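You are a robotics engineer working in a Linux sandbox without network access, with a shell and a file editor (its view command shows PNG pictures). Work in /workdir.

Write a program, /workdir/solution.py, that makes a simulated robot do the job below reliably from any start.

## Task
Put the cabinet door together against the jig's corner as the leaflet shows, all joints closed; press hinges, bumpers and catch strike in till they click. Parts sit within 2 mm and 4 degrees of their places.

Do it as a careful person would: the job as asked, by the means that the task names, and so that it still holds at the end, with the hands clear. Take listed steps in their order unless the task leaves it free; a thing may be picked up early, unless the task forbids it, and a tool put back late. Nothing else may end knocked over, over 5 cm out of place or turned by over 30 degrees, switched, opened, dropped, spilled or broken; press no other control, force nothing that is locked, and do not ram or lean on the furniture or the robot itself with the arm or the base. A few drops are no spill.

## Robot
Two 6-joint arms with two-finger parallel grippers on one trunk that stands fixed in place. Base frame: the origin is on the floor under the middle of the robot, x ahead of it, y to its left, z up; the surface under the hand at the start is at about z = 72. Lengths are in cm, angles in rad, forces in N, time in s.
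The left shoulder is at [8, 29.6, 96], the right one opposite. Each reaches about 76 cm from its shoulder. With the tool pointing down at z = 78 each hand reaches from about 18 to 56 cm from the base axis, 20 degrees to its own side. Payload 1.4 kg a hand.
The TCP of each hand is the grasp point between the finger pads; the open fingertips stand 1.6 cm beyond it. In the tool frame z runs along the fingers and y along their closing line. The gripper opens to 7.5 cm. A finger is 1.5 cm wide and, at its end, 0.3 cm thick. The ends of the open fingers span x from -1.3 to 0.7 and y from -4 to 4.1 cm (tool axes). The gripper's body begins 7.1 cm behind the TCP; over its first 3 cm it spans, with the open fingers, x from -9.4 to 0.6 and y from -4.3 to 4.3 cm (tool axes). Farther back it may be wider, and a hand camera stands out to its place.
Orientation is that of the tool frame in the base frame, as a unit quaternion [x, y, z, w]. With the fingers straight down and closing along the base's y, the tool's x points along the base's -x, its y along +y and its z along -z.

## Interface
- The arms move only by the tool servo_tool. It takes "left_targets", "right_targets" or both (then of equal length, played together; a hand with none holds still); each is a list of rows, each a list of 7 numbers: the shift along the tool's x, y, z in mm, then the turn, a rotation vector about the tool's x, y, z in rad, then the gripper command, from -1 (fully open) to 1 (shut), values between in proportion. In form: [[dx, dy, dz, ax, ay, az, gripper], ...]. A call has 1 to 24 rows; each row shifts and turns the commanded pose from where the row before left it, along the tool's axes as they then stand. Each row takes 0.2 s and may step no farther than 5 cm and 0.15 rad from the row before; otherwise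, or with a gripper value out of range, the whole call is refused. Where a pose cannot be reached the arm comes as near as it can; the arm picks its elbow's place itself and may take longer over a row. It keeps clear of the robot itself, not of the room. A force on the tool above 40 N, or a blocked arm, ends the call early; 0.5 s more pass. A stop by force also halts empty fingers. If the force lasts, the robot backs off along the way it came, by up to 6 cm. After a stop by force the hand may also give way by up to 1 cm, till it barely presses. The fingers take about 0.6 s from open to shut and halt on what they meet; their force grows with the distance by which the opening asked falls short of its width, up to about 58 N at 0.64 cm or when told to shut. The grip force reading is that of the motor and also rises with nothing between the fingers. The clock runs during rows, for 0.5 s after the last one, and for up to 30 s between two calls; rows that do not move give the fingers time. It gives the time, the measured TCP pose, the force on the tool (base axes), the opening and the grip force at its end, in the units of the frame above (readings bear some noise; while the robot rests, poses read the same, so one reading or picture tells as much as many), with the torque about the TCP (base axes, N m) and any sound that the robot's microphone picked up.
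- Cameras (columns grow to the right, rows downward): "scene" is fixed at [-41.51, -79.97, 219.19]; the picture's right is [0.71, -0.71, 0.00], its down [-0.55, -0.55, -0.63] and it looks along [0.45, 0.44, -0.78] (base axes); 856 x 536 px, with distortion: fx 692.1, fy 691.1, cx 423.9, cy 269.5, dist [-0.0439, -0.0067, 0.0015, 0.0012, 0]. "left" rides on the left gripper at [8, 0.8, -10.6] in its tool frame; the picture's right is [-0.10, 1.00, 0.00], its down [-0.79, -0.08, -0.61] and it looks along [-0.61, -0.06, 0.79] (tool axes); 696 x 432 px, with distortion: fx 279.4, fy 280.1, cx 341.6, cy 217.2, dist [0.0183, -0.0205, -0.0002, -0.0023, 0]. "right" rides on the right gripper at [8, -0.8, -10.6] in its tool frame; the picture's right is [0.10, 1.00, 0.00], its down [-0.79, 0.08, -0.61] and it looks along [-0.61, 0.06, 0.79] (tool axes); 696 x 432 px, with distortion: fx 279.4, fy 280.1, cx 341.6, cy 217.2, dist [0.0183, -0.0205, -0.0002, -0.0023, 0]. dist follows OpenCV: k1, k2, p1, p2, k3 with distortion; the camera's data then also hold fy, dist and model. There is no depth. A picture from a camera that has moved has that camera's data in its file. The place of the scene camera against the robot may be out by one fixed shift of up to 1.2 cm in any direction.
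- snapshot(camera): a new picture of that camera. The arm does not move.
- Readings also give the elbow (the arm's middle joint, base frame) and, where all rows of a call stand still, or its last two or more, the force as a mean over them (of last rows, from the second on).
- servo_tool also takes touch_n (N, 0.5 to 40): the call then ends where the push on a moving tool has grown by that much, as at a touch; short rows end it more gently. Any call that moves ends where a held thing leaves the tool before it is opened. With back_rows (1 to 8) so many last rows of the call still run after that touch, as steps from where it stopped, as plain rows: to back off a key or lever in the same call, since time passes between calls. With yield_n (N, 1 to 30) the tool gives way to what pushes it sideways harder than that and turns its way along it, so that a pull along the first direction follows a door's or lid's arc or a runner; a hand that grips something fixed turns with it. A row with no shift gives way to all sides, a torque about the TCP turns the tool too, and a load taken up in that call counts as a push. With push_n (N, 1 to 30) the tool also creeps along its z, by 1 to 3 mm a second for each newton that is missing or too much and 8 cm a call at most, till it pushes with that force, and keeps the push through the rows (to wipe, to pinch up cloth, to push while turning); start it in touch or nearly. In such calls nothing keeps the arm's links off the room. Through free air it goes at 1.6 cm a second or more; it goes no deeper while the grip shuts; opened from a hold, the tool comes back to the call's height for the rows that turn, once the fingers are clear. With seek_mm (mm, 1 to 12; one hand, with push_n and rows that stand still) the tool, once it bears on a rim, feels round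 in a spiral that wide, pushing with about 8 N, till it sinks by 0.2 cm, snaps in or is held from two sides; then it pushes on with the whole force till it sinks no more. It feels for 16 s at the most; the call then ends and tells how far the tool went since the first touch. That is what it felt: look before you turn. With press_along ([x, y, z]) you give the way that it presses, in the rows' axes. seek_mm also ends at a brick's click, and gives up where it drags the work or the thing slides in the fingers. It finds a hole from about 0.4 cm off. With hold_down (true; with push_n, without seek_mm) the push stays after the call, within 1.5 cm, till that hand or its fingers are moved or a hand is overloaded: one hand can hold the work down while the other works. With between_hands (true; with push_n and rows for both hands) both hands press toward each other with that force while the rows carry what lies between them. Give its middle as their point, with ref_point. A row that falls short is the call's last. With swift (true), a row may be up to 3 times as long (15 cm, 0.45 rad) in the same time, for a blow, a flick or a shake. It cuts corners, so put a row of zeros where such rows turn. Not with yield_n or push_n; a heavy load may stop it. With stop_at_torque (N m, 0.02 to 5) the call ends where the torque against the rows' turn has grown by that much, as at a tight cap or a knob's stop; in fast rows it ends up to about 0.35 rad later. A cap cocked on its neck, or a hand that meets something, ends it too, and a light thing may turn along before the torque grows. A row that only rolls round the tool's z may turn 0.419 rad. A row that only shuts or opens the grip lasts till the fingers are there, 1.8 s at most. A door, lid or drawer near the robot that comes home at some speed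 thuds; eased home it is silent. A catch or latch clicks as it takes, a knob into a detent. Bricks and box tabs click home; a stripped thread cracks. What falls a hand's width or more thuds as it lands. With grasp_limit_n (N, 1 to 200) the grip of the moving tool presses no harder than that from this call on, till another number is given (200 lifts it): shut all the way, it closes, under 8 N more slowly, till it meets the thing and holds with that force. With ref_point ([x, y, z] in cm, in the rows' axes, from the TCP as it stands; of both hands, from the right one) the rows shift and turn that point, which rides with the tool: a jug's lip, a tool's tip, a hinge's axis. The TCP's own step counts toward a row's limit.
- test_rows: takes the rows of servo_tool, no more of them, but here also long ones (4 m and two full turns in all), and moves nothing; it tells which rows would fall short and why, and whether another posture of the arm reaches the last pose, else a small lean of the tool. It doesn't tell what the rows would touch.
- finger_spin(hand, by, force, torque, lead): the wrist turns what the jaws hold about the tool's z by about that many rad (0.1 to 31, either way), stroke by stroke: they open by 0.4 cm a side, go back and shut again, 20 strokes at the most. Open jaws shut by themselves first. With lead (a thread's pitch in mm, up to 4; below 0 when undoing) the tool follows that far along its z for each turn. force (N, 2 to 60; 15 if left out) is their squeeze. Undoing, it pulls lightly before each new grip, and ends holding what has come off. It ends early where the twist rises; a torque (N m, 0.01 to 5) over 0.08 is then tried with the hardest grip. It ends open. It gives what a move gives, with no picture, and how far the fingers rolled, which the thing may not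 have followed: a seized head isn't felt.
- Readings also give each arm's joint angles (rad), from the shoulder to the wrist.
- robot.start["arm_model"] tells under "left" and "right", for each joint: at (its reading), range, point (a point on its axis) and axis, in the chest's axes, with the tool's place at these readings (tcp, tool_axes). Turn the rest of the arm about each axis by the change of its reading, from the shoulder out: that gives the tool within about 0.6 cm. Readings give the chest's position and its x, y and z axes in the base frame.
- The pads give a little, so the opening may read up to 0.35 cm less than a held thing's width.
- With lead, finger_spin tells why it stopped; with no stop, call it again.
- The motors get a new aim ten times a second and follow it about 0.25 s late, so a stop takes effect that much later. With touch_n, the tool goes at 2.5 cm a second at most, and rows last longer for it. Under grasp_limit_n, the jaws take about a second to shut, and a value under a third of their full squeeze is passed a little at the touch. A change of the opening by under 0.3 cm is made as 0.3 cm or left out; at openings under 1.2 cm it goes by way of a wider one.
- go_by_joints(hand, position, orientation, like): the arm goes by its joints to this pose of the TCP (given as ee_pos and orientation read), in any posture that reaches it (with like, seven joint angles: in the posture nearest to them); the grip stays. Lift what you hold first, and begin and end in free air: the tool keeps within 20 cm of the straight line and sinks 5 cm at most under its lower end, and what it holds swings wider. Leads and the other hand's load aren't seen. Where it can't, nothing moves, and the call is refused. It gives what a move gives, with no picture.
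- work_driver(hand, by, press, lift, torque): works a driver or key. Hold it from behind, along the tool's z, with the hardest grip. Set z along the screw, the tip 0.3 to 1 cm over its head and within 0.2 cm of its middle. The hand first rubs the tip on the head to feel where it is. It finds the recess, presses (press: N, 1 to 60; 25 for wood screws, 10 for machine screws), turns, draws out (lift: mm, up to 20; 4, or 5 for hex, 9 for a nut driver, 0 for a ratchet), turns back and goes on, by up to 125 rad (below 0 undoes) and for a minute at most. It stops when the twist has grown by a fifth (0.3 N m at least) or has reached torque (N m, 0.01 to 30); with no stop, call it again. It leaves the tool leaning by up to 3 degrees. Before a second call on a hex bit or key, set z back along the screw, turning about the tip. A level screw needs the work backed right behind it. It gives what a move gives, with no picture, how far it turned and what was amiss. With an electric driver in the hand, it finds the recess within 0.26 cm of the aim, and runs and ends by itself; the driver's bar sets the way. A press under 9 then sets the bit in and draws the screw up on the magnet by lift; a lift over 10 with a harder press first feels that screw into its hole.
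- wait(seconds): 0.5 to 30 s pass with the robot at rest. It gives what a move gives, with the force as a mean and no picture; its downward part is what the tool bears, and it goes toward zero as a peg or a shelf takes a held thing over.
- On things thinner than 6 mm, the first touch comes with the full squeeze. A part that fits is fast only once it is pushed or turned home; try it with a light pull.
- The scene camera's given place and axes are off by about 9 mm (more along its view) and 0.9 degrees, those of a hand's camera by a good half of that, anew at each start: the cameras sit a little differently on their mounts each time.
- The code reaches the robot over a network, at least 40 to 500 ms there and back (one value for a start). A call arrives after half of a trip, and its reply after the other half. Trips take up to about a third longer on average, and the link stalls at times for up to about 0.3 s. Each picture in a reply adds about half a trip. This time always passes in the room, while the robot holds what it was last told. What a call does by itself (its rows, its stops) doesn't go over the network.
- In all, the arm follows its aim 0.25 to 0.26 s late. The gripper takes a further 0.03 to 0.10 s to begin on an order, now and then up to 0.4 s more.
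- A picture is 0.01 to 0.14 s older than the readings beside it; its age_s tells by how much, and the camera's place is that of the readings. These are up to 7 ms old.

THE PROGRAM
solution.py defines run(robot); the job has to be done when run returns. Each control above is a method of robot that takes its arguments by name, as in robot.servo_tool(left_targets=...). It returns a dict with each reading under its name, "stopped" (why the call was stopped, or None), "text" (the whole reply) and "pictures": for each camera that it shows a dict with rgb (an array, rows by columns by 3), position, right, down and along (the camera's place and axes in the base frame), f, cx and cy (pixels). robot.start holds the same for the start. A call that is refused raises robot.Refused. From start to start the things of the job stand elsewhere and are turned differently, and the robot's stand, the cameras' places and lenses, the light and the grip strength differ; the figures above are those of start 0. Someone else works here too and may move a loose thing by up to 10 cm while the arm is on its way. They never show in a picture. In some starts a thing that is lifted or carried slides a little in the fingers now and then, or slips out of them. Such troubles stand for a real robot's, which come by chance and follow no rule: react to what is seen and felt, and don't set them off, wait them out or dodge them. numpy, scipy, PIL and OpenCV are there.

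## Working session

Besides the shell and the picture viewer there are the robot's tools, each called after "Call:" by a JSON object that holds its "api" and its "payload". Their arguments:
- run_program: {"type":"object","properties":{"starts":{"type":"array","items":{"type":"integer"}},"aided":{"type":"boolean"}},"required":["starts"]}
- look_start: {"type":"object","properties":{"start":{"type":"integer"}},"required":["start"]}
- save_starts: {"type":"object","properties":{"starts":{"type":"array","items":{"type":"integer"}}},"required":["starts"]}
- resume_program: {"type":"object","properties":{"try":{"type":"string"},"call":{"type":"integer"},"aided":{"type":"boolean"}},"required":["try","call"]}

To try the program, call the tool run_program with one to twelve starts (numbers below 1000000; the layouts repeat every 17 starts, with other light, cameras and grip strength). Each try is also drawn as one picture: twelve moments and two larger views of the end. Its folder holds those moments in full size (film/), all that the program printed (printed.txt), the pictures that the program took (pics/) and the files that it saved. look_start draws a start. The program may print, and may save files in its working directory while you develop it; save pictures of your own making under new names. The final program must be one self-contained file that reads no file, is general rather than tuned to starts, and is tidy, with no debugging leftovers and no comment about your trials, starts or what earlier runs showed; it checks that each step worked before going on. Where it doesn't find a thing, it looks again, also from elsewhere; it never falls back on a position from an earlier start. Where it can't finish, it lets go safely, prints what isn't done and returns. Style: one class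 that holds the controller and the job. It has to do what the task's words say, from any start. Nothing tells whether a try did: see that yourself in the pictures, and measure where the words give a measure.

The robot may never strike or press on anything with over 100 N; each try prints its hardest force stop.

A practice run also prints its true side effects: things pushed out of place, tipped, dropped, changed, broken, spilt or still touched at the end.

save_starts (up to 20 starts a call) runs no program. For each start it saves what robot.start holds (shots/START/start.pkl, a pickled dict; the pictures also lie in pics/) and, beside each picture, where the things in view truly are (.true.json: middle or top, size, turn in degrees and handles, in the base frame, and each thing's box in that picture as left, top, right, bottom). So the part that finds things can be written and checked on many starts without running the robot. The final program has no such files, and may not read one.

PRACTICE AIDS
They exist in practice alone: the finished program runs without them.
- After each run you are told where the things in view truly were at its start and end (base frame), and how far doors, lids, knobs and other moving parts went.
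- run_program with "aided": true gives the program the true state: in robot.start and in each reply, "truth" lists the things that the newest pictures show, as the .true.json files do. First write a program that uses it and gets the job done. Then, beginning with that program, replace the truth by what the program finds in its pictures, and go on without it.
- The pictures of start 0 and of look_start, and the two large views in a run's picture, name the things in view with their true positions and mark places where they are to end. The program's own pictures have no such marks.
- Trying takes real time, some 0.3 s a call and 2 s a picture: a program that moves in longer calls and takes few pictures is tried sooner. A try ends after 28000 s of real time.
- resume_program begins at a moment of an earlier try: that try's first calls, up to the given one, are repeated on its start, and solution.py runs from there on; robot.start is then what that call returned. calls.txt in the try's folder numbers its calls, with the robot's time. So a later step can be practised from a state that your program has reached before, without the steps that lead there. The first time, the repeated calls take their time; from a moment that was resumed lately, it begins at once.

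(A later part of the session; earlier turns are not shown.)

Call:
{"api": "run_program", "payload": {"starts": [51,52,54,55,56,57,63,65,67]}}

```text
start 51: the program ran to its end; ended at 2500 s after 1331 calls; force stops 0; side effects: none; picture: runs/040_start51/film.png
truly, at the start (base frame, cm): hinge stile middle [38.8, 39.3, 72.9], turned 3.0 degrees; catch stile middle [31.5, 28.3, 72.9], turned 0.0 degrees; door rail middle [28.1, 50.5, 72.9], turned -85.0 degrees; door rail middle [45.5, 49.9, 72.9], turned -103.0 degrees; door plank middle [28.6, -12.9, 73.2], turned -4.0 degrees; door plank middle [30.5, -19.7, 73.2], turned 0.0 degrees; door plank middle [31.7, -27.5, 73.2], turned 4.0 degrees; cup hinge middle [29.9, -36.6, 73.1], turned -143.0 degrees; cup hinge middle [61.8, -20.2, 73.1], turned 139.0 degrees; press-in bumper middle [47.2, -26.2, 72.7], turned 37.0 degrees; catch strike middle [50.4, -36.7, 72.9], turned -87.0 degrees; press-in bumper middle [46.3, -13.2, 72.7], turned 46.0 degrees; cabinet leg middle [45.2, -46.2, 75.7], turned -90.0 degrees; leg socket middle [36.5, -48.5, 74.0], turned -82.0 degrees; cabinet leg middle [45.2, -52.6, 75.7], turned -90.0 degrees; cabinet leg middle [45.2, -39.8, 75.7], turned -90.0 degrees
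truly, at the end (base frame, cm): hinge stile middle [44.0, 10.0, 73.5], turned -90.0 degrees; catch stile middle [26.5, 10.0, 73.5], turned -90.0 degrees; door rail middle [35.2, 21.5, 73.5], turned -90.0 degrees; door plank middle [30.8, 10.1, 73.5], turned 89.0 degrees; door plank middle [35.2, 10.1, 73.5], turned 89.0 degrees; door plank middle [39.8, 10.0, 73.5], turned 90.0 degrees; cup hinge middle [44.5, 18.0, 77.3], turned -90.0 degrees; press-in bumper middle [25.5, 21.5, 74.7], turned 72.0 degrees; catch strike middle [25.5, 10.0, 74.5], turned 165.0 degrees; press-in bumper middle [46.3, -13.2, 72.7], turned 46.0 degrees; leg socket middle [27.5, -48.5, 74.0], turned -97.0 degrees; leg socket middle [27.5, -57.5, 74.0], turned -85.0 degrees; leg socket middle [36.5, -48.5, 74.0], turned -82.0 degrees; leg socket middle [36.5, -57.5, 74.0], turned -93.0 degrees; cabinet leg middle [45.2, -52.6, 75.7], turned -90.0 degrees; cabinet leg middle [45.2, -46.2, 75.7], turned -90.0 degrees
2 -1.    0.  ]
[2363] find bumper 0.12 [-25.8  -10.26   0.7 ] [ 0.4  -0.92  0.  ]
[2403] restless 0.10440306508910718
[2408] find bumper 0.34 [-20.94  -2.69   2.79] [0. 0. 1.]
[2429]  close 0.48 [-21.28  -2.48   2.94] [ 0. -0. -1.]
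[2429] find bumper 0.25 [  2.43 -13.2    0.15] [0.23 0.97 0.  ]
[2429] find bumper 0.23 [  2.53 -20.53   0.31] [-0.06  1.    0.  ]
[2429] find bumper 0.22 [  1.94 -14.02   0.15] [-0.41 -0.91  0.  ]
[2470] find bumper 0.5 [-21.36  -2.48   2.99] [ 0. -0. -1.]
[2488]  close 0.45 [-21.29  -2.49   2.95] [ 0.  0. -1.]
[2488] find bumper 0.24 [  2.28 -15.18   0.09] [-0.28  0.96  0.  ]
[2488] find bumper 0.21 [  1.2  -15.13   1.9 ] [-0.32  0.95  0.  ]
[2488] find bumper 0.19 [  0.98 -13.77   1.9 ] [-0.1  -0.99  0.  ]
[2488] FAILED RuntimeError('no bumper is seen')
Not done: no bumper is seen. Still to be fitted: bumper, bumper.
CHECKPOINT x call 1326 t 2489.8
  cpu 295 rss 233
   hinge stile [ -2.75 -14.     0.95] z [0. 0. 1.] yaw 90
   rail [-11.5   -2.5    0.95] z [0. 0. 1.] yaw 90
   rail [-11.5  -25.5    0.95] z [0. 0. 1.] yaw -90
   plank [ -7.25 -14.     0.92] z [0. 0. 1.] yaw 90
   plank [-11.58 -14.     0.92] z [0. 0. 1.] yaw 90
   plank [-15.9  -14.     0.92] z [0. 0. 1.] yaw 90
   block [  5.94 -44.49   0.15] z [0. 0. 1.] yaw 89
   hinge [ -2.26 -22.     4.6 ] z [0. 0. 1.] yaw 90
   hinge [-2.26 -6.    4.6 ] z [0. 0. 1.] yaw 90
   bumper [ -0.31 -37.16   0.06] z [-0.69 -0.72  0.  ] yaw 136
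   catch strike [-21.28 -14.07   2.  ] z [0. 0. 1.] yaw 90
   catch stile [-20.28 -14.07   0.95] z [0. 0. 1.] yaw 90
   bumper [-21.25  -2.57   2.  ] z [0. 0. 1.] yaw 90
Traceback (most recent call last):
  File "/workdir/dev/door.py", line 2115, in run
    self.fit_hardware()
    ~~~~~~~~~~~~~~~~~^^
  File "/workdir/dev/door.py", line 2063, in fit_hardware
    self.attempt(self.mount, thing, stile, np.array(seat))
    ~~~~~~~~~~~~^^^^^^^^^^^^^^^^^^^^^^^^^^^^^^^^^^^^^^^^^^
  File "/workdir/dev/door.py", line 1976, in attempt
    self.find_again(thing)
    ~~~~~~~~~~~~~~~^^^^^^^
  File "/workdir/dev/door.py", line 1440, in find_again
    thing.pose = (self.find(kind, views, low, high) or self.search(kind)).pose
                                                       ~~~~~~~~~~~^^^^^^
  File "/workdir/dev/door.py", line 1426, in search
    raise RuntimeError(f"no {kind.name} is seen")
RuntimeError: no bumper is seen
CHECKPOINT end call 1329 t 2494.5
  cpu 296 rss 233








































END cpu 296 wall 6043 home hrrppphhcc

start 52: the program ran to its end; ended at 344 s after 155 calls; force stops 0; side effects: none; picture: runs/040_start52/film.png
truly, at the start (base frame, cm): hinge stile middle [51.3, 36.0, 72.9], turned -2.0 degrees; catch stile middle [42.4, 25.1, 72.9], turned 1.0 degrees; door rail middle [35.7, 44.1, 72.9], turned -91.0 degrees; door rail middle [57.6, 45.2, 72.9], turned -79.0 degrees; door plank middle [40.5, -17.2, 73.2], turned 0.0 degrees; door plank middle [40.5, -24.7, 73.2], turned 0.0 degrees; door plank middle [37.6, -36.2, 72.8], turned -1.0 degrees; cup hinge middle [53.7, -20.7, 75.9], turned -89.0 degrees; cup hinge middle [54.9, -33.9, 73.1], turned -153.0 degrees; press-in bumper middle [51.3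, 1.3, 73.3], turned 81.0 degrees; catch strike middle [72.1, -31.2, 72.9], turned -58.0 degrees; press-in bumper middle [49.5, -44.7, 72.7], turned 82.0 degrees; leg socket middle [37.5, -53.5, 74.0], turned -97.0 degrees; leg socket middle [46.5, -53.5, 74.0], turned -82.0 degrees; leg socket middle [37.5, -62.5, 74.0], turned -85.0 degrees; cabinet leg middle [55.2, -44.8, 75.7], turned -90.0 degrees
truly, at the end (base frame, cm): hinge stile middle [51.3, 36.0, 72.9], turned -2.0 degrees; catch stile middle [42.4, 25.1, 72.9], turned 1.0 degrees; door rail middle [35.7, 44.1, 72.9], turned -91.0 degrees; door rail middle [57.6, 45.2, 72.9], turned -79.0 degrees; door plank middle [40.5, -17.2, 73.2], turned 0.0 degrees; door plank middle [40.5, -24.7, 73.2], turned 0.0 degrees; door plank middle [37.6, -36.2, 72.8], turned -1.0 degrees; cup hinge middle [53.7, -20.7, 75.9], turned -89.0 degrees; cup hinge middle [54.9, -33.9, 73.1], turned -153.0 degrees; press-in bumper middle [47.6, 18.0, 73.6], turned -168.0 degrees; catch strike middle [72.1, -31.2, 72.9], turned -58.0 degrees; press-in bumper middle [49.5, -44.7, 72.7], turned 82.0 degrees; leg socket middle [37.5, -53.5, 74.0], turned -97.0 degrees; leg socket middle [37.5, -62.5, 74.0], turned -85.0 degrees; leg socket middle [46.5, -53.5, 74.0], turned -82.0 degrees; leg socket middle [46.5, -62.5, 74.0], turned -93.0 degrees
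PED stopped in row 13 (left hand): the held thing left the tool; the commanded pose is now the measured one
[254] FAILED RuntimeError('the bumper has slipped out')
[255] STOPPED None
[270] again bumper 0.0 [-13.1   -1.34   3.88]
[270] find bumper 0.84 [-9.09 -0.95  0.93] [ 0.  0. -1.]
[270] find bumper 0.02 [-25.24  -4.08   0.71] [ 0.32 -0.95  0.  ]
[270] find bumper 0.01 [-14.26  -9.47   1.32] [ 0.94 -0.34  0.  ]
[270] find bumper 0.0 [-16.8   -7.68   0.7 ] [0.28 0.96 0.  ]
[270] FAILED RuntimeError('no hand gets the bumper to its place')
[295] again bumper 0.82 [-9.08 -0.82  1.02]
[295] FAILED RuntimeError('no hand gets the bumper to its place')
[321] again bumper 0.89 [-9.08 -0.95  0.96]
[321] FAILED RuntimeError('no hand gets the bumper to its place')
Not done: no hand gets the bumper to its place. Still to be fitted: hinge stile, catch stile, rail, rail, plank, plank, plank, hinge, hinge, bumper, bumper, catch strike.
CHECKPOINT x call 152 t 337.6
  cpu 135 rss 244
   hinge stile [-5.34 17.    0.35] z [0. 0. 1.] yaw 177
   catch stile [-14.36   6.11   0.35] z [0. 0. 1.] yaw -180
   rail [-20.89  25.14   0.35] z [0. 0. 1.] yaw 89
   rail [ 0.66 26.1   0.35] z [0. 0. 1.] yaw -79
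   plank [-16.25 -43.67   0.85] z [ 0.02 -0.03  1.  ] yaw 180
   plank [-16.22 -36.14   0.85] z [ 0.02 -0.01  1.  ] yaw -0
   plank [-19.15 -55.09   0.38] z [ 0.01 -0.16  0.99] yaw 180
   block [  5.79 -44.45   0.15] z [0. 0. 1.] yaw 90
   hinge [ -2.95 -39.65   3.51] z [0.01 0.01 1.  ] yaw 92
   hinge [ -1.85 -52.8    0.85] z [-0.45  0.85 -0.29] yaw 28
   bumper [ -7.16 -63.58   0.38] z [-0.18 -0.98  0.  ] yaw 169
   catch strike [ 15.38 -50.05   0.39] z [ 0.94 -0.34  0.  ] yaw -110
   bumper [-9.08 -0.95  0.86] z [ 0. -0. -1.] yaw 75
Traceback (most recent call last):
  File "/workdir/dev/door.py", line 2112, in run
    self.clear_jig()
    ~~~~~~~~~~~~~~^^
  File "/workdir/dev/door.py", line 2048, in clear_jig
    self.attempt(self.put_aside, thing)
    ~~~~~~~~~~~~^^^^^^^^^^^^^^^^^^^^^^^
  File "/workdir/dev/door.py", line 1977, in attempt
    return step(thing, *details)
  File "/workdir/dev/door.py", line 1996, in put_aside
    step = self.fetch(thing, goal, np.zeros(1), aside=True)
  File "/workdir/dev/door.py", line 1740, in fetch
    raise RuntimeError(f"no hand gets the {thing.kind.name} to its place")
RuntimeError: no hand gets the bumper to its place
CHECKPOINT end call 153 t 338.7
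  cpu 135 rss 244








































END cpu 136 wall 1012 home

start 54: the program ran to its end; ended at 1368 s after 698 calls; force stops 0; side effects: none; picture: runs/040_start54/film.png
truly, at the start (base frame, cm): hinge stile middle [52.5, 35.6, 72.9], turned 2.0 degrees; catch stile middle [47.9, 26.5, 72.9], turned 3.0 degrees; door rail middle [43.9, 45.6, 72.9], turned -95.0 degrees; door rail middle [63.2, 44.6, 72.9], turned -104.0 degrees; door plank middle [52.4, -17.3, 73.2], turned -4.0 degrees; door plank middle [47.7, -24.5, 73.2], turned 1.0 degrees; door plank middle [44.1, -31.8, 73.2], turned -1.0 degrees; cup hinge middle [75.8, -37.7, 73.1], turned -41.0 degrees; cup hinge middle [50.2, -40.2, 73.1], turned -87.0 degrees; press-in bumper middle [47.6, -3.1, 73.3], turned 150.0 degrees; catch strike middle [74.0, -23.3, 72.9], turned -67.0 degrees; press-in bumper middle [59.4, -35.9, 72.7], turned 161.0 degrees; leg socket middle [42.5, -53.5, 74.0], turned -97.0 degrees; leg socket middle [42.5, -62.5, 74.0], turned -85.0 degrees; leg socket middle [51.5, -53.5, 74.0], turned -82.0 degrees; door leaflet middle [73.4, 7.5, 85.3], turned -90.0 degrees
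truly, at the end (base frame, cm): hinge stile middle [59.0, 5.0, 73.5], turned -90.0 degrees; catch stile middle [47.9, 26.5, 72.9], turned 3.0 degrees; door rail middle [50.2, 16.5, 73.5], turned -90.0 degrees; door rail middle [63.2, 44.6, 72.9], turned -104.0 degrees; door plank middle [54.0, 6.2, 74.3], turned 90.0 degrees; door plank middle [47.7, -24.5, 73.2], turned 1.0 degrees; door plank middle [50.2, 4.9, 73.5], turned 83.0 degrees; cup hinge middle [75.8, -37.7, 73.1], turned -41.0 degrees; cup hinge middle [50.2, -40.2, 73.1], turned -87.0 degrees; press-in bumper middle [37.8, -36.6, 72.7], turned 0.0 degrees; catch strike middle [74.0, -23.3, 72.9], turned -67.0 degrees; press-in bumper middle [59.4, -35.9, 72.7], turned 161.0 degrees; leg socket middle [42.5, -53.5, 74.0], turned -97.0 degrees; leg socket middle [42.5, -62.5, 74.0], turned -85.0 degrees; leg socket middle [51.5, -53.5, 74.0], turned -82.0 degrees; leg socket middle [51.5, -62.5, 74.0], turned -93.0 degrees
  -0.13  0.34 -0.24]
[1323]   short 0.34 [-0.17 -0.01  0.19]
[1324]   short 0.10 [-0.17  0.02  0.12]
[1326]   short 0.08 [-0.21  0.05  0.12]
[1327]   short 0.02 [-0.22  0.07  0.13]
[1332]   anchor 0.74 [ 0.06 -0.05  0.02 -0.13  0.05 -0.11]
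[1332]   fit plank 0.21 0.21 [-0.32  0.05  0.    0.    0.   -0.04] [-11.92 -13.93   0.92]
[1343]   anchor 0.92 [ 0.05 -0.06 -0.05 -0.1   0.31 -0.13]
[1343]   anchor 0.88 [ 0.03 -0.02  0.04 -0.17  0.24 -0.24]
[1343]   fit plank 0.65 0.65 [ 0.06 -0.05  0.    0.    0.   -0.09] [-11.55 -14.03   0.92]
[1343] SEATED plank [ 0.03 -0.03  0.   -0.04 -3.42 -7.16]
[1354]   anchor 0.90 [ 0.09 -0.07 -0.04  0.17  0.15  0.01]
[1354]   anchor 0.94 [-0.    0.01 -0.07 -0.01 -0.05  0.02]
[1354]   fit plank 0.63 0.63 [-0.05 -0.04  0.    0.    0.    0.  ] [-11.6  -14.08   0.92]
[1354] SEATED plank [-0.02 -0.08  0.   -0.03 -3.42 -7.04]
[1354] FAILED RuntimeError("the plank doesn't go home")
Not done: the plank doesn't go home. Still to be fitted: catch stile, rail, plank, plank, hinge, hinge, bumper, bumper, catch strike.
CHECKPOINT x call 694 t 1357.3
  cpu 188 rss 238
   hinge stile [ -2.75 -14.     0.95] z [0. 0. 1.] yaw 90
   catch stile [-13.72   7.49   0.35] z [0. 0. 1.] yaw -177
   rail [-11.5   -2.5    0.95] z [0. 0. 1.] yaw 90
   rail [ 1.35 25.44  0.35] z [0. 0. 1.] yaw 75
   plank [-14.13 -43.49   0.78] z [ 0.01 -0.01  1.  ] yaw -179
   plank [ -7.25 -14.     0.92] z [0. 0. 1.] yaw 90
   block [  5.69 -44.45   0.15] z [0. 0. 1.] yaw 89
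   hinge [-11.36 -58.96   0.88] z [-0.97 -0.05 -0.24] yaw 92
   hinge [ 14.12 -56.37   0.84] z [-0.67 -0.71 -0.21] yaw 137
   bumper [-24.07 -55.5    0.1 ] z [-0. -1.  0.] yaw 180
   bumper [ -2.11 -54.63   0.04] z [ 0.95 -0.32  0.  ] yaw -109
   catch strike [ 12.48 -42.05   0.37] z [0. 0. 1.] yaw 95
   plank [-11.6  -14.08   0.92] z [-0.06  0.    1.  ] yaw 83
Traceback (most recent call last):
  File "/workdir/dev/door.py", line 2114, in run
    self.build()
    ~~~~~~~~~~^^
  File "/workdir/dev/door.py", line 2054, in build
    self.attempt(self.fit_board, thing, offsets, pushes)
    ~~~~~~~~~~~~^^^^^^^^^^^^^^^^^^^^^^^^^^^^^^^^^^^^^^^^
  File "/workdir/dev/door.py", line 1977, in attempt
    return step(thing, *details)
  File "/workdir/dev/door.py", line 2025, in fit_board
    raise RuntimeError(f"the {thing.kind.name} doesn't go home")
RuntimeError: the plank doesn't go home
CHECKPOINT end call 695 t 1358.6
  cpu 188 rss 238








































END cpu 189 wall 3287 home hrp

start 55: the program ran to its end; ended at 2219 s after 1151 calls; force stops 1, the hardest at 49 N; side effects: none; picture: runs/040_start55/film.png
truly, at the start (base frame, cm): hinge stile middle [43.1, 30.7, 72.9], turned 2.0 degrees; catch stile middle [38.0, 22.1, 72.9], turned -2.0 degrees; door rail middle [33.3, 40.7, 72.9], turned -83.0 degrees; door rail middle [52.1, 40.5, 72.9], turned 106.0 degrees; door plank middle [34.8, -21.8, 73.2], turned -1.0 degrees; door plank middle [44.2, -30.1, 73.0], turned -2.0 degrees; door plank middle [34.7, -36.8, 73.2], turned 0.0 degrees; cup hinge middle [59.1, -43.4, 73.1], turned -97.0 degrees; cup hinge middle [34.6, -45.8, 73.1], turned 81.0 degrees; press-in bumper middle [68.4, -24.5, 72.7], turned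 -149.0 degrees; catch strike middle [42.0, -16.1, 73.5], turned -56.0 degrees; press-in bumper middle [34.8, -9.0, 73.3], turned 141.0 degrees; leg socket middle [32.5, -58.5, 74.0], turned -97.0 degrees; leg socket middle [41.5, -58.5, 74.0], turned -82.0 degrees; cabinet leg middle [50.2, -49.8, 75.7], turned -90.0 degrees; leg socket middle [32.5, -67.5, 74.0], turned -85.0 degrees
truly, at the end (base frame, cm): hinge stile middle [49.0, 0.0, 73.5], turned -90.0 degrees; catch stile middle [31.5, 0.0, 73.5], turned -90.0 degrees; door rail middle [40.2, 11.5, 73.5], turned -90.0 degrees; door rail middle [40.2, -11.4, 73.5], turned 90.0 degrees; door plank middle [35.9, 0.1, 73.5], turned 90.0 degrees; door plank middle [44.8, 0.1, 73.5], turned 90.0 degrees; door plank middle [40.3, 0.1, 73.5], turned 90.0 degrees; cup hinge middle [49.5, 8.0, 77.3], turned -90.0 degrees; cup hinge middle [49.5, -8.0, 77.3], turned -90.0 degrees; press-in bumper middle [30.5, -11.5, 74.6], turned -64.0 degrees; catch strike middle [30.5, 0.0, 74.5], turned -25.0 degrees; press-in bumper middle [30.5, 11.5, 74.6], turned 42.0 degrees; leg socket middle [32.5, -58.5, 74.0], turned -97.0 degrees; leg socket middle [41.5, -58.5, 74.0], turned -82.0 degrees; leg socket middle [32.5, -67.5, 74.0], turned -85.0 degrees; cabinet leg middle [50.2, -49.8, 75.7], turned -90.0 degrees
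9 ]
[2071]  at [-0.53 -0.28  0.  ] way [0.26 0.97 0.  ] turn [ 2.06 -1.03  0.43]
[2076]  touched 0 [-0.35 -0.3  -0.09]
[2081]  swept [-0.11  0.04 -0.7 ]
[2086]  fingertips 1 [-0.07  0.25 -0.97] 4.1
[2092]   fit catch stile 0.82 0.82 [-0.01 -0.16  0.02  0.    0.   -0.01] [-20.3  -14.04   0.97]
[2092]   fit bumper 0.63 0.41 [0.04 0.26 0.   0.   0.   0.  ] [-21.27 -25.13   1.9 ]
[2103]  press 6 [-0.2  -0.17  0.17] [0.6, 0.1, 9.4]
  [2105.0] TEXT heard: snap
[2105]  press 11 [-0.15 -0.12  0.11] [-0.5, -0.2, 14.9]
CHECKPOINT h5 call 1095 t 2110.1
  cpu 267 rss 315
[2123]   anchor 0.92 [ 0.    0.03 -0.01 -0.03  0.31 -0.2 ]
[2123]   anchor 0.79 [-0.07  0.    0.21 -0.29 -0.16 -0.12]
[2123]   fit catch stile 0.98 0.98 [ 0.03 -0.1   0.    0.    0.   -0.  ] [-20.27 -13.99   0.95]
[2123]  push hinge stile [0. 1. 0.] right cost 3.0 tool [ 0. -0. -1.] [-0.  1. -0.] aside 0 travel 0.10
[2140]  pushed [ 0.09  0.06  0.3  -0.   -0.    0.  ]
[2146]   anchor 0.90 [ 0.14  0.08 -0.11  0.18 -0.03  0.05]
[2146]   fit hinge stile 0.79 0.79 [-0.06 -0.01  0.    0.    0.    0.  ] [ -2.81 -14.01   0.95]
[2146]  push catch stile [0. 1. 0.] right cost 2.8 tool [-0.35  0.09 -0.93] [-0.48  0.84  0.26] aside 0 travel -0.01
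[2166]  pushed [0.16 0.11 0.08 0.   0.   0.  ]
[2172]   anchor 0.94 [-0.01  0.13  0.1  -0.12  0.05  0.04]
[2172]   fit catch stile 0.91 0.91 [ 0.06 -0.04  0.    0.    0.    0.  ] [-20.21 -14.03   0.95]
[2172]  push catch stile [1. 0. 0.] right cost 5.6 tool [ 0.25 -0.07 -0.97] [-0.26 -0.97 -0.  ] aside 0 travel -0.04
[2193]  pushed [-0.02  0.09  0.13 -0.    0.01  0.  ]
[2199]   anchor 0.65 [-0.01 -0.01  0.05 -0.1  -0.04 -0.16]
[2199]   fit catch stile 0.66 0.66 [ 0.08 -0.02  0.    0.    0.    0.  ] [-20.12 -14.05   0.95]
[2210]   anchor 0.96 [-0.05  0.14  0.16 -0.06  0.11 -0.21]
[2210]   anchor 0.71 [-0.01  0.1   0.09 -0.32  0.3  -0.25]
[2210]   fit rail 0.74 0.74 [-0.05  0.06  0.    0.    0.   -0.  ] [-11.55 -25.44   0.95]
[2210] SEATED hinge stile [-0.06 -0.01  0.    0.    0.    0.27]
[2210] SEATED hinge stile [-0.06 -0.01  0.    0.    0.    0.27]
[2210] SEATED rail [-0.05  0.06  0.    0.    0.   -0.06]
[2210] SEATED rail [-0.05  0.06  0.    0.    0.   -0.06]
[2210] SEATED catch stile [ 0.13 -0.05  0.    0.    0.    0.18]
[2210] SEATED catch stile [ 0.13 -0.05  0.    0.    0.    0.18]
The door is together, and its hardware has clicked in.
CHECKPOINT end call 1149 t 2212.4
  cpu 278 rss 315








































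END cpu 279 wall 5225 home hcrrpphhbcpb

start 56: the program ran to its end; ended at 2188 s after 1249 calls; force stops 0; side effects: none; picture: runs/040_start56/film.png
truly, at the start (base frame, cm): hinge stile middle [34.5, 45.0, 72.9], turned 0.0 degrees; catch stile middle [31.2, 36.0, 72.9], turned 177.0 degrees; door rail middle [31.5, 55.8, 72.9], turned -94.0 degrees; door rail middle [50.1, 54.7, 72.9], turned 79.0 degrees; door plank middle [29.8, -7.5, 73.2], turned 4.0 degrees; door plank middle [31.9, -15.3, 73.2], turned -4.0 degrees; door plank middle [32.9, -24.9, 73.2], turned 2.0 degrees; cup hinge middle [52.6, -30.9, 73.1], turned -86.0 degrees; cup hinge middle [56.7, -16.1, 73.1], turned -161.0 degrees; press-in bumper middle [40.5, 12.1, 73.3], turned -69.0 degrees; catch strike middle [24.3, -34.4, 72.9], turned 96.0 degrees; press-in bumper middle [47.0, -16.0, 72.7], turned 165.0 degrees; cabinet leg middle [45.2, -34.8, 75.7], turned -90.0 degrees; cabinet leg middle [45.2, -41.2, 75.7], turned -90.0 degrees; leg socket middle [36.5, -43.5, 74.0], turned -82.0 degrees; cabinet leg middle [45.2, -47.6, 75.7], turned -90.0 degrees
truly, at the end (base frame, cm): hinge stile middle [44.0, 15.0, 73.5], turned -90.0 degrees; catch stile middle [26.5, 15.0, 73.5], turned -90.0 degrees; door rail middle [35.2, 26.5, 73.5], turned -90.0 degrees; door rail middle [35.2, 3.7, 73.5], turned 90.0 degrees; door plank middle [35.3, 15.1, 73.5], turned -90.0 degrees; door plank middle [30.9, 15.1, 73.5], turned -90.0 degrees; door plank middle [39.8, 15.1, 73.5], turned 90.0 degrees; cup hinge middle [44.5, 23.0, 77.3], turned -90.0 degrees; cup hinge middle [44.5, 7.0, 77.3], turned -90.0 degrees; press-in bumper middle [25.5, 26.5,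 74.6], turned 66.0 degrees; catch strike middle [25.5, 15.0, 74.5], turned 67.0 degrees; press-in bumper middle [25.5, 3.5, 74.6], turned -84.0 degrees; leg socket middle [27.5, -52.5, 74.0], turned -85.0 degrees; leg socket middle [27.5, -43.5, 74.0], turned -97.0 degrees; leg socket middle [36.5, -52.5, 74.0], turned -93.0 degrees; leg socket middle [36.5, -43.5, 74.0], turned -82.0 degrees
  0.22 -0.12 -0.    0.   -0.  ] [-20.26 -13.72   0.83]
[2050]  at [0.87 0.02 0.06] way [0.26 0.97 0.  ] turn [ 1.25 -1.02 -0.24]
[2055]  touched -0.12 [-0.22  0.34  0.04]
[2059]  swept [ 0.12  0.06 -0.53]
[2064]  fingertips 1 [ 0.    0.26 -0.97] 5.2
[2070]   fit catch stile 0.95 0.95 [ 0.    0.2  -0.08  0.    0.   -0.01] [-20.27 -13.74   0.87]
[2070]   fit bumper 0.5 0.71 [-0.03  0.02  0.    0.    0.    0.  ] [-21.29 -25.42   1.9 ]
  [2076.9] TEXT heard: snap
[2077]  press 6 [0.05 0.12 0.14] [-1.5, -3.1, 6.9]
CHECKPOINT h5 call 1194 t 2081.4
  cpu 252 rss 240
[2101]   anchor 0.96 [ 0.08  0.07 -0.07  0.13  0.21 -0.13]
[2101]   anchor 0.57 [ 0.04  0.04  0.01 -0.11 -0.07  0.52]
[2101]   fit catch stile 0.82 0.82 [-0.04 -0.05  0.    0.    0.   -0.  ] [-20.31 -13.99   0.95]
[2101]  push hinge stile [0. 1. 0.] left cost 2.8 tool [ 0.26 -0.   -0.97] [-0.  1. -0.] aside 0 travel 0.00
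[2122]  pushed [ 0.02 -0.16 -0.03 -0.01 -0.01  0.  ]
[2127]   anchor 0.82 [ 0.01 -0.11 -0.03  0.19 -0.02  0.01]
[2127]   fit hinge stile 0.83 0.83 [-0.02 -0.02  0.    0.    0.    0.  ] [ -2.77 -14.02   0.95]
[2127]  push catch stile [0. 1. 0.] left cost 4.0 tool [-0.26 -0.   -0.97] [-0.  1. -0.] aside 0 travel -0.01
[2142]  pushed [ 0.21 -0.19 -0.13 -0.01 -0.01  0.  ]
[2148]   anchor 0.85 [-0.05  0.03  0.02  0.02 -0.07 -0.12]
[2148]   fit catch stile 0.86 0.86 [ 0.05 -0.08  0.    0.    0.    0.  ] [-20.26 -14.07   0.95]
[2148]  push catch stile [1. 0. 0.] left cost 5.0 tool [ 0.25  0.07 -0.97] [-0.26  0.97 -0.  ] aside 0 travel 0.01
[2162]  pushed [-0.25 -0.29  0.11 -0.01  0.01 -0.  ]
[2167]   anchor 0.78 [ 0.05 -0.16  0.01 -0.08 -0.18  0.36]
[2167]   fit catch stile 0.7 0.7 [-0.04  0.    0.    0.    0.   -0.01] [-20.3  -14.07   0.95]
[2179]   anchor 0.93 [-0.01  0.02 -0.03 -0.12 -0.23 -0.17]
[2179]   anchor 0.65 [ 0.01 -0.14  0.11 -0.09 -0.15 -0.03]
[2179]   fit rail 0.75 0.75 [-0.03  0.1   0.    0.    0.    0.  ] [-11.53 -25.4    0.95]
[2179] SEATED hinge stile [-0.02 -0.02  0.    0.    0.    0.09]
[2179] SEATED hinge stile [-0.02 -0.02  0.    0.    0.    0.09]
[2179] SEATED rail [-0.03  0.1   0.    0.    0.    0.08]
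[2179] SEATED rail [-0.03  0.1   0.    0.    0.    0.08]
[2179] SEATED catch stile [-0.05 -0.07  0.    0.    0.   -0.37]
[2179] SEATED catch stile [-0.05 -0.07  0.    0.    0.   -0.37]
The door is together, and its hardware has clicked in.
CHECKPOINT end call 1247 t 2181.2
  cpu 262 rss 240








































END cpu 262 wall 5536 home hcrrppphbbch

start 57: the program ran to its end; ended at 1975 s after 875 calls; force stops 1, the hardest at 48 N; side effects: none; picture: runs/040_start57/film.png
truly, at the start (base frame, cm): hinge stile middle [31.1, 29.3, 72.9], turned -179.0 degrees; catch stile middle [32.2, 19.9, 72.9], turned 3.0 degrees; door rail middle [31.8, 37.9, 72.9], turned -85.0 degrees; door rail middle [53.0, 33.6, 72.9], turned -26.0 degrees; door plank middle [31.7, -22.1, 73.2], turned 7.0 degrees; door plank middle [30.0, -30.8, 73.2], turned -1.0 degrees; door plank middle [31.8, -39.5, 73.2], turned 9.0 degrees; cup hinge middle [60.3, -46.0, 73.1], turned 62.0 degrees; cup hinge middle [53.6, -43.4, 73.1], turned 157.0 degrees; press-in bumper middle [46.5, -37.9, 72.7], turned -100.0 degrees; catch strike middle [28.3, -2.2, 73.5], turned -2.0 degrees; press-in bumper middle [58.5, -22.0, 72.7], turned -6.0 degrees; door leaflet middle [58.4, 2.5, 85.3], turned -90.0 degrees; cabinet leg middle [45.2, -49.8, 75.7], turned -90.0 degrees; cabinet leg middle [45.2, -56.2, 75.7], turned -90.0 degrees; leg socket middle [36.5, -58.5, 74.0], turned -82.0 degrees
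truly, at the end (base frame, cm): hinge stile middle [44.0, 0.0, 73.5], turned -90.0 degrees; catch stile middle [26.5, 0.0, 73.5], turned -90.0 degrees; door rail middle [35.2, 11.5, 73.5], turned -90.0 degrees; door rail middle [35.2, -11.3, 73.5], turned 90.0 degrees; door plank middle [30.8, 0.1, 73.5], turned 90.0 degrees; door plank middle [39.7, 0.1, 73.5], turned 90.0 degrees; door plank middle [35.3, 0.1, 73.5], turned 90.0 degrees; cup hinge middle [44.4, -8.0, 77.3], turned -90.0 degrees; cup hinge middle [44.5, 8.0, 77.3], turned -90.0 degrees; press-in bumper middle [46.5, -37.9, 72.7], turned -100.0 degrees; catch strike middle [25.5, 0.0, 74.5], turned 73.0 degrees; press-in bumper middle [58.5, -22.0, 72.7], turned -6.0 degrees; leg socket middle [27.5, -58.5, 74.0], turned -97.0 degrees; leg socket middle [36.5, -58.5, 74.0], turned -82.0 degrees; cabinet leg middle [45.2, -49.8, 75.7], turned -90.0 degrees; cabinet leg middle [45.2, -56.2, 75.7], turned -90.0 degrees
am 0.0 0.6 w 1.4 0.6 
[1841] plan bumper r 40.2 = 8.3+1.6+1.2+29.1 stage [ -9.  -14.    1.9] 0.0 z [ 0.16  0.24 -0.96] [ 0.11  0.07 -0.99] cam -0.1 -0.1 w 1.4 0.6 
[1862]   fit bumper 0.76 0.63 [0.15 0.05 0.   0.   0.   0.02] [ 12.05 -35.98   0.05]
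[1877]  ground 0.23003567865667038
[1879]   fit bumper 0.3 0.47 [-0.24  0.12  0.    0.    0.    0.19] [ 11.82 -35.86   0.28]
[1902] FAILED RuntimeError("the fingers don't get round the bumper")
[1920] again bumper 0.75 [ 12.   -35.81  -0.25]
[1920] FAILED RuntimeError('no hand gets the bumper to its place')
[1940] again bumper 0.73 [ 11.98 -35.96  -0.25]
[1940] FAILED RuntimeError('no hand gets the bumper to its place')
[1955] again bumper 0.79 [ 11.96 -35.98  -0.23]
[1955] FAILED RuntimeError('no hand gets the bumper to its place')
Not done: no hand gets the bumper to its place. Still to be fitted: bumper, bumper.
CHECKPOINT x call 870 t 1962.5
  cpu 252 rss 333
   hinge stile [ -2.75 -14.     0.95] z [0. 0. 1.] yaw 90
   catch stile [-19.99 -14.02   0.95] z [0. 0. 1.] yaw 89
   rail [-11.5   -2.5    0.95] z [0. 0. 1.] yaw 90
   rail [-11.5  -25.5    0.95] z [0. 0. 1.] yaw -90
   plank [ -7.25 -14.     0.92] z [0. 0. 1.] yaw 90
   plank [-11.58 -14.     0.92] z [0. 0. 1.] yaw 90
   block [  5.92 -44.43   0.15] z [0. 0. 1.] yaw 89
   hinge [ -2.26 -22.     4.6 ] z [0. 0. 1.] yaw 90
   hinge [-2.26 -6.    4.6 ] z [0. 0. 1.] yaw 90
   bumper [ 11.86 -35.97  -0.23] z [-1.    0.06  0.  ] yaw 86
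   bumper [ -0.15 -51.94   0.18] z [0.24 0.97 0.  ] yaw -14
   catch strike [-20.99 -14.01   2.  ] z [0. 0. 1.] yaw 89
   plank [-15.9  -14.     0.92] z [0. 0. 1.] yaw 90
Traceback (most recent call last):
  File "/workdir/dev/door.py", line 2115, in run
    self.fit_hardware()
    ~~~~~~~~~~~~~~~~~^^
  File "/workdir/dev/door.py", line 2063, in fit_hardware
    self.attempt(self.mount, thing, stile, np.array(seat))
    ~~~~~~~~~~~~^^^^^^^^^^^^^^^^^^^^^^^^^^^^^^^^^^^^^^^^^^
  File "/workdir/dev/door.py", line 1977, in attempt
    return step(thing, *details)
  File "/workdir/dev/door.py", line 2031, in mount
    step = self.fetch(thing, pose([[0, 0, 0 if thing.kind is HINGE else 0.4]]) @ stile.pose @ pose(seat), np.zeros(1))
  File "/workdir/dev/door.py", line 1740, in fetch
    raise RuntimeError(f"no hand gets the {thing.kind.name} to its place")
RuntimeError: no hand gets the bumper to its place
CHECKPOINT end call 873 t 1968.1
  cpu 252 rss 333








































END cpu 253 wall 4712 home hcrrpphhcp

start 63: the program ran to its end; ended at 1547 s after 857 calls; force stops 0; side effects: none; picture: runs/040_start63/film.png
truly, at the start (base frame, cm): hinge stile middle [43.5, 39.0, 72.9], turned 1.0 degrees; catch stile middle [36.9, 29.5, 72.9], turned -1.0 degrees; door rail middle [31.5, 47.2, 72.9], turned 89.0 degrees; door rail middle [53.4, 48.1, 72.9], turned 74.0 degrees; door plank middle [42.4, -11.8, 73.2], turned -3.0 degrees; door plank middle [34.4, -19.8, 73.2], turned 6.0 degrees; door plank middle [34.8, -31.7, 72.9], turned -11.0 degrees; cup hinge middle [60.5, -11.9, 73.3], turned -149.0 degrees; cup hinge middle [62.0, -30.0, 73.1], turned -175.0 degrees; press-in bumper middle [50.4, -30.3, 72.7],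 turned -73.0 degrees; catch strike middle [44.3, 6.0, 73.5], turned 123.0 degrees; press-in bumper middle [50.5, -9.2, 72.7], turned 89.0 degrees; leg socket middle [32.5, -48.5, 74.0], turned -97.0 degrees; leg socket middle [41.5, -48.5, 74.0], turned -82.0 degrees; leg socket middle [32.5, -57.5, 74.0], turned -85.0 degrees; leg socket middle [41.5, -57.5, 74.0], turned -93.0 degrees
truly, at the end (base frame, cm): hinge stile middle [49.0, 10.0, 73.5], turned -90.0 degrees; catch stile middle [31.4, 10.0, 73.5], turned -90.0 degrees; door rail middle [40.2, 21.5, 73.5], turned -90.0 degrees; door rail middle [40.0, -1.5, 73.5], turned 90.0 degrees; door plank middle [44.7, 10.1, 73.5], turned 90.0 degrees; door plank middle [35.8, 10.1, 73.5], turned 90.0 degrees; door plank middle [40.3, 10.1, 73.5], turned 90.0 degrees; cup hinge middle [60.5, -11.9, 73.3], turned -149.0 degrees; cup hinge middle [49.5, 18.0, 77.3], turned -90.0 degrees; press-in bumper middle [50.4, -30.3, 72.7], turned -73.0 degrees; catch strike middle [43.0, 44.7, 72.9], turned 152.0 degrees; press-in bumper middle [50.5, -9.2, 72.7], turned 89.0 degrees; leg socket middle [32.5, -48.5, 74.0], turned -97.0 degrees; leg socket middle [32.5, -57.5, 74.0], turned -85.0 degrees; leg socket middle [41.5, -48.5, 74.0], turned -82.0 degrees; leg socket middle [41.5, -57.5, 74.0], turned -93.0 degrees
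ed 0 [-0.29 -0.21  0.02]
[1478]  swept [ 0.04  0.13 -0.81]
[1479]  press 6 [ 0.07 -0.04 -0.08] [2.7, -0.6, 8.2]
[1481]  press 11 [ 0.05 -0.05 -0.16] [1.9, -1.5, 11.1]
[1482]  press 17 [ 0.05 -0.12 -0.27] [3.0, -1.3, 15.8]
  [1483.6] TEXT heard: snap
[1484]  press 22 [-0.09 -0.18 -0.41] [0.0, -0.2, 20.0]
CHECKPOINT h1 call 832 t 1490.6
  cpu 227 rss 315
[1491] FAILED RuntimeError('no hand gets the hinge to its place')
[1511] again hinge 0.85 [ 10.17 -37.97   1.38]
[1511] FAILED RuntimeError('no hand gets the hinge to its place')
[1522] again hinge 0.75 [ 10.28 -37.97   1.25]
[1522] FAILED RuntimeError('no hand gets the hinge to its place')
[1533] again hinge 0.73 [ 10.3  -37.95   1.32]
[1533] FAILED RuntimeError('no hand gets the hinge to its place')
Not done: no hand gets the hinge to its place. Still to be fitted: hinge, bumper, bumper, catch strike.
CHECKPOINT x call 853 t 1537.0
  cpu 241 rss 315
   hinge stile [ -2.75 -14.     0.95] z [0. 0. 1.] yaw 90
   catch stile [-20.25 -14.     0.95] z [0. 0. 1.] yaw 90
   rail [-11.5   -2.5    0.95] z [0. 0. 1.] yaw 90
   rail [-11.5  -25.5    0.95] z [0. 0. 1.] yaw -90
   plank [-11.58 -14.     0.92] z [0. 0. 1.] yaw 90
   plank [-15.9  -14.     0.92] z [0. 0. 1.] yaw 90
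   plank [ -7.25 -14.     0.92] z [0. 0. 1.] yaw 90
   block [  5.86 -44.39   0.15] z [0. 0. 1.] yaw 89
   hinge [  8.9  -35.75   0.6 ] z [-0.52  0.81 -0.26] yaw 32
   bumper [ -1.27 -33.19   0.03] z [ 1.   -0.02  0.  ] yaw -91
   bumper [ -1.29 -54.25   0.19] z [-0.27  0.96  0.  ] yaw 16
   catch strike [-8.69 20.76  0.3 ] z [0. 0. 1.] yaw -180
   hinge [-2.26 -6.    4.6 ] z [0. 0. 1.] yaw 90
Traceback (most recent call last):
  File "/workdir/dev/door.py", line 2115, in run
    self.fit_hardware()
    ~~~~~~~~~~~~~~~~~^^
  File "/workdir/dev/door.py", line 2063, in fit_hardware
    self.attempt(self.mount, thing, stile, np.array(seat))
    ~~~~~~~~~~~~^^^^^^^^^^^^^^^^^^^^^^^^^^^^^^^^^^^^^^^^^^
  File "/workdir/dev/door.py", line 1977, in attempt
    return step(thing, *details)
  File "/workdir/dev/door.py", line 2031, in mount
    step = self.fetch(thing, pose([[0, 0, 0 if thing.kind is HINGE else 0.4]]) @ stile.pose @ pose(seat), np.zeros(1))
  File "/workdir/dev/door.py", line 1740, in fetch
    raise RuntimeError(f"no hand gets the {thing.kind.name} to its place")
RuntimeError: no hand gets the hinge to its place
CHECKPOINT end call 854 t 1538.1
  cpu 241 rss 315








































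END cpu 242 wall 3773 home hcrrppph

start 65: the program ran to its end; ended at 806 s after 394 calls; force stops 0; side effects: none; picture: runs/040_start65/film.png
truly, at the start (base frame, cm): hinge stile middle [37.3, 41.1, 72.9], turned -2.0 degrees; catch stile middle [37.4, 32.4, 72.9], turned 1.0 degrees; door rail middle [35.0, 51.5, 72.9], turned -92.0 degrees; door rail middle [59.7, 50.3, 72.9], turned -78.0 degrees; door plank middle [37.7, -11.2, 73.2], turned 4.0 degrees; door plank middle [37.0, -20.7, 73.2], turned 2.0 degrees; door plank middle [38.6, -31.2, 72.8], turned 4.0 degrees; cup hinge middle [66.0, -25.9, 73.1], turned -140.0 degrees; cup hinge middle [64.1, -16.4, 73.1], turned -112.0 degrees; press-in bumper middle [38.4, 9.9, 73.3], turned -80.0 degrees; catch strike middle [51.7, -21.9, 72.9], turned -156.0 degrees; press-in bumper middle [49.0, 5.5, 73.3], turned -125.0 degrees; leg socket middle [41.5, -48.5, 74.0], turned -82.0 degrees; cabinet leg middle [50.2, -39.8, 75.7], turned -90.0 degrees; cabinet leg middle [50.2, -46.2, 75.7], turned -90.0 degrees; leg socket middle [32.5, -48.5, 74.0], turned -97.0 degrees
truly, at the end (base frame, cm): hinge stile middle [50.3, 7.6, 74.7], turned -46.0 degrees; catch stile middle [37.4, 32.4, 72.9], turned 1.0 degrees; door rail middle [35.0, 51.5, 72.9], turned -92.0 degrees; door rail middle [59.7, 50.3, 72.9], turned -78.0 degrees; door plank middle [37.7, -11.1, 73.2], turned 3.0 degrees; door plank middle [37.0, -20.7, 73.2], turned 2.0 degrees; door plank middle [38.6, -31.2, 72.9], turned 4.0 degrees; cup hinge middle [68.7, -48.8, 73.4], turned -84.0 degrees; cup hinge middle [66.9, -46.7, 73.1], turned -74.0 degrees; press-in bumper middle [50.4, 47.0, 72.7],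 turned 28.0 degrees; catch strike middle [51.5, -22.2, 72.9], turned -154.0 degrees; press-in bumper middle [45.2, 47.0, 72.7], turned 30.0 degrees; leg socket middle [32.5, -48.5, 74.0], turned -97.0 degrees; leg socket middle [32.5, -57.5, 74.0], turned -85.0 degrees; leg socket middle [41.5, -48.5, 74.0], turned -82.0 degrees; leg socket middle [41.5, -57.5, 74.0], turned -93.0 degrees
 1.]
[689] find hinge stile 0.18 [ -5.5  -11.87   0.95] [0. 0. 1.]
[689] find hinge stile 0.17 [  2.69 -21.2    1.18] [0. 0. 1.]
[736] find hinge stile 0.28 [ -3.86 -13.55   0.95] [0. 0. 1.]
[736] find hinge stile 0.27 [-7.74 -9.56  1.57] [0. 0. 1.]
[736] find hinge stile 0.21 [ -0.35 -17.77   0.95] [0. 0. 1.]
[736] find hinge stile 0.13 [  3.34 -21.25   3.06] [0. 0. 1.]
[756] restless 0.15
[794] find hinge stile 0.27 [ -1.34 -16.2    0.95] [0. 0. 1.]
[794] find hinge stile 0.15 [  2.58 -20.71   1.42] [0. 0. 1.]
[794] find hinge stile 0.13 [-9.34 -8.35  1.57] [0. 0. 1.]
[794] find hinge stile 0.13 [ -5.41 -12.32   0.95] [0. 0. 1.]
[794] FAILED RuntimeError('no hinge stile is seen')
Not done: no hinge stile is seen. Still to be fitted: hinge stile, catch stile, rail, rail, plank, plank, plank, hinge, hinge, bumper, bumper, catch strike.
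CHECKPOINT x call 391 t 797.0
  cpu 143 rss 239
   catch stile [-14.31   8.42   0.35] z [0. 0. 1.] yaw -180
   rail [-16.68  27.36   0.35] z [0. 0. 1.] yaw 87
   rail [ 7.4  26.11  0.35] z [0. 0. 1.] yaw -78
   plank [-13.12 -55.16   0.47] z [ 0.04 -0.27  0.96] yaw 4
   plank [-14.69 -44.65   0.79] z [ 0.02 -0.01  1.  ] yaw 2
   plank [-13.98 -35.19   0.69] z [ 0.02 -0.02  1.  ] yaw 4
   block [  5.8  -44.45   0.15] z [0. 0. 1.] yaw 89
   hinge [ 14.21 -49.85   0.83] z [-0.64  0.74 -0.22] yaw 41
   hinge [ 12.3  -40.45   0.79] z [-0.91  0.36 -0.23] yaw 68
   bumper [-6.56 22.87  0.1 ] z [-0.5   0.86  0.  ] yaw 30
   bumper [-1.24 22.99  0.1 ] z [-0.5   0.86  0.  ] yaw 30
   catch strike [ -0.09 -45.73   0.53] z [0. 0. 1.] yaw 93
   hinge stile [ -6.98 -14.98   1.57] z [0. 0. 1.] yaw 89
Traceback (most recent call last):
  File "/workdir/dev/door.py", line 2114, in run
    self.build()
    ~~~~~~~~~~^^
  File "/workdir/dev/door.py", line 2054, in build
    self.attempt(self.fit_board, thing, offsets, pushes)
    ~~~~~~~~~~~~^^^^^^^^^^^^^^^^^^^^^^^^^^^^^^^^^^^^^^^^
  File "/workdir/dev/door.py", line 1976, in attempt
    self.find_again(thing)
    ~~~~~~~~~~~~~~~^^^^^^^
  File "/workdir/dev/door.py", line 1440, in find_again
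    thing.pose = (self.find(kind, views, low, high) or self.search(kind)).pose
                                                       ~~~~~~~~~~~^^^^^^
  File "/workdir/dev/door.py", line 1426, in search
    raise RuntimeError(f"no {kind.name} is seen")
RuntimeError: no hinge stile is seen
CHECKPOINT end call 392 t 798.3
  cpu 143 rss 239








































END cpu 144 wall 1995 home

start 67: the program ran to its end; ended at 3842 s after 1722 calls; force stops 0; side effects: none; picture: runs/040_start67/film.png
truly, at the start (base frame, cm): hinge stile middle [38.4, 41.8, 72.9], turned 0.0 degrees; catch stile middle [38.2, 31.4, 72.9], turned -3.0 degrees; door rail middle [30.7, 49.9, 72.9], turned -101.0 degrees; door rail middle [61.8, 45.6, 72.9], turned -118.0 degrees; door plank middle [34.9, -12.4, 73.2], turned -6.0 degrees; door plank middle [35.1, -21.1, 73.2], turned 0.0 degrees; door plank middle [32.7, -30.2, 73.1], turned -3.0 degrees; cup hinge middle [67.4, -15.3, 73.1], turned -12.0 degrees; cup hinge middle [51.0, -30.5, 73.1], turned 121.0 degrees; press-in bumper middle [34.3, -36.8, 72.7], turned -22.0 degrees; catch strike middle [44.2, -1.6, 73.5], turned -160.0 degrees; press-in bumper middle [48.9, -18.5, 72.7], turned -41.0 degrees; leg socket middle [32.5, -48.5, 74.0], turned -97.0 degrees; leg socket middle [41.5, -48.5, 74.0], turned -82.0 degrees; leg socket middle [32.5, -57.5, 74.0], turned -85.0 degrees; leg socket middle [41.5, -57.5, 74.0], turned -93.0 degrees
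truly, at the end (base frame, cm): hinge stile middle [49.0, 9.9, 73.5], turned -90.0 degrees; catch stile middle [31.4, 10.0, 73.5], turned -90.0 degrees; door rail middle [40.2, 21.5, 73.5], turned -90.0 degrees; door rail middle [40.2, -1.4, 73.5], turned 90.0 degrees; door plank middle [35.8, 10.1, 73.5], turned 90.0 degrees; door plank middle [40.3, 10.1, 73.5], turned 90.0 degrees; door plank middle [44.7, 10.0, 73.5], turned 90.0 degrees; cup hinge middle [49.5, 1.9, 77.3], turned -90.0 degrees; cup hinge middle [49.5, 17.9, 77.3], turned -90.0 degrees; press-in bumper middle [34.3, -36.8, 72.7], turned -22.0 degrees; catch strike middle [30.4, 10.0, 74.5], turned 153.0 degrees; press-in bumper middle [30.4, 21.5, 74.7], turned 59.0 degrees; cabinet leg middle [49.8, -39.8, 75.7], turned -90.0 degrees; cabinet leg middle [50.2, -46.2, 75.7], turned -90.0 degrees; cabinet leg middle [50.2, -52.6, 75.7], turned -90.0 degrees; leg socket middle [41.5, -48.5, 74.0], turned -82.0 degrees
", line 2115, in run
    self.fit_hardware()
    ~~~~~~~~~~~~~~~~~^^
  File "/workdir/dev/door.py", line 2063, in fit_hardware
    self.attempt(self.mount, thing, stile, np.array(seat))
    ~~~~~~~~~~~~^^^^^^^^^^^^^^^^^^^^^^^^^^^^^^^^^^^^^^^^^^
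  File "/workdir/dev/door.py", line 1977, in attempt
    return step(thing, *details)
  File "/workdir/dev/door.py", line 2031, in mount
    step = self.fetch(thing, pose([[0, 0, 0 if thing.kind is HINGE else 0.4]]) @ stile.pose @ pose(seat), np.zeros(1))
  File "/workdir/dev/door.py", line 1734, in fetch
    if self.pick(thing, step):
       ~~~~~~~~~^^^^^^^^^^^^^
  File "/workdir/dev/door.py", line 1668, in pick
    self.find_again(thing)
    ~~~~~~~~~~~~~~~^^^^^^^
  File "/workdir/dev/door.py", line 1440, in find_again
    thing.pose = (self.find(kind, views, low, high) or self.search(kind)).pose
                                                       ~~~~~~~~~~~^^^^^^
  File "/workdir/dev/door.py", line 1423, in search
    thing = self.find(kind, self.sweep(distance), BENCH_LOW, BENCH_HIGH)
  File "/workdir/dev/door.py", line 1415, in find
    frame, score = self.spot(kind, self.look(middle, viewing_distance(kind), 2), middle[:2] - 3, middle[:2] + 3, 1)[0]
                                   ~~~~~~~~~^^^^^^^^^^^^^^^^^^^^^^^^^^^^^^^^^^^
  File "/workdir/dev/door.py", line 1499, in look
    self.travel(self.arms[side], stands[best])
    ~~~~~~~~~~~^^^^^^^^^^^^^^^^^^^^^^^^^^^^^^^
  File "/workdir/dev/door.py", line 1461, in travel
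    self.go(arm, goal)
    ~~~~~~~^^^^^^^^^^^
  File "/workdir/dev/door.py", line 1467, in go
    free = self.move((arm, *route(arm, self.relief(), goal, load)[1:]), pace=2.5 if arm.held else 4)
  File "/workdir/dev/door.py", line 1264, in move
    return self.play(*((arm, reachable_steps(arm.command, path)) for arm, path in moves), **options)
           ~~~~~~~~~^^^^^^^^^^^^^^^^^^^^^^^^^^^^^^^^^^^^^^^^^^^^^^^^^^^^^^^^^^^^^^^^^^^^^^^^^^^^^^^^
  File "/workdir/dev/door.py", line 1213, in play
    self.read(self.robot.servo_tool(**{key: part[first:first + 24] for key, part in rows.items()}, **options))
              ~~~~~~~~~~~~~~~~~~~~~^^^^^^^^^^^^^^^^^^^^^^^^^^^^^^^^^^^^^^^^^^^^^^^^^^^^^^^^^^^^^^^^^^^^^^^^^^
  File "/workdir/dev/devrun.py", line 17, in g
    if time.time()-T0>LIMIT[0]: LIMIT[0]=1e9; raise Late
                                              ^^^^^^^^^^
devrun.Late
CHECKPOINT crash call 1722 t 3841.9








































END cpu 460 wall 8505 home hcrrppphch
```

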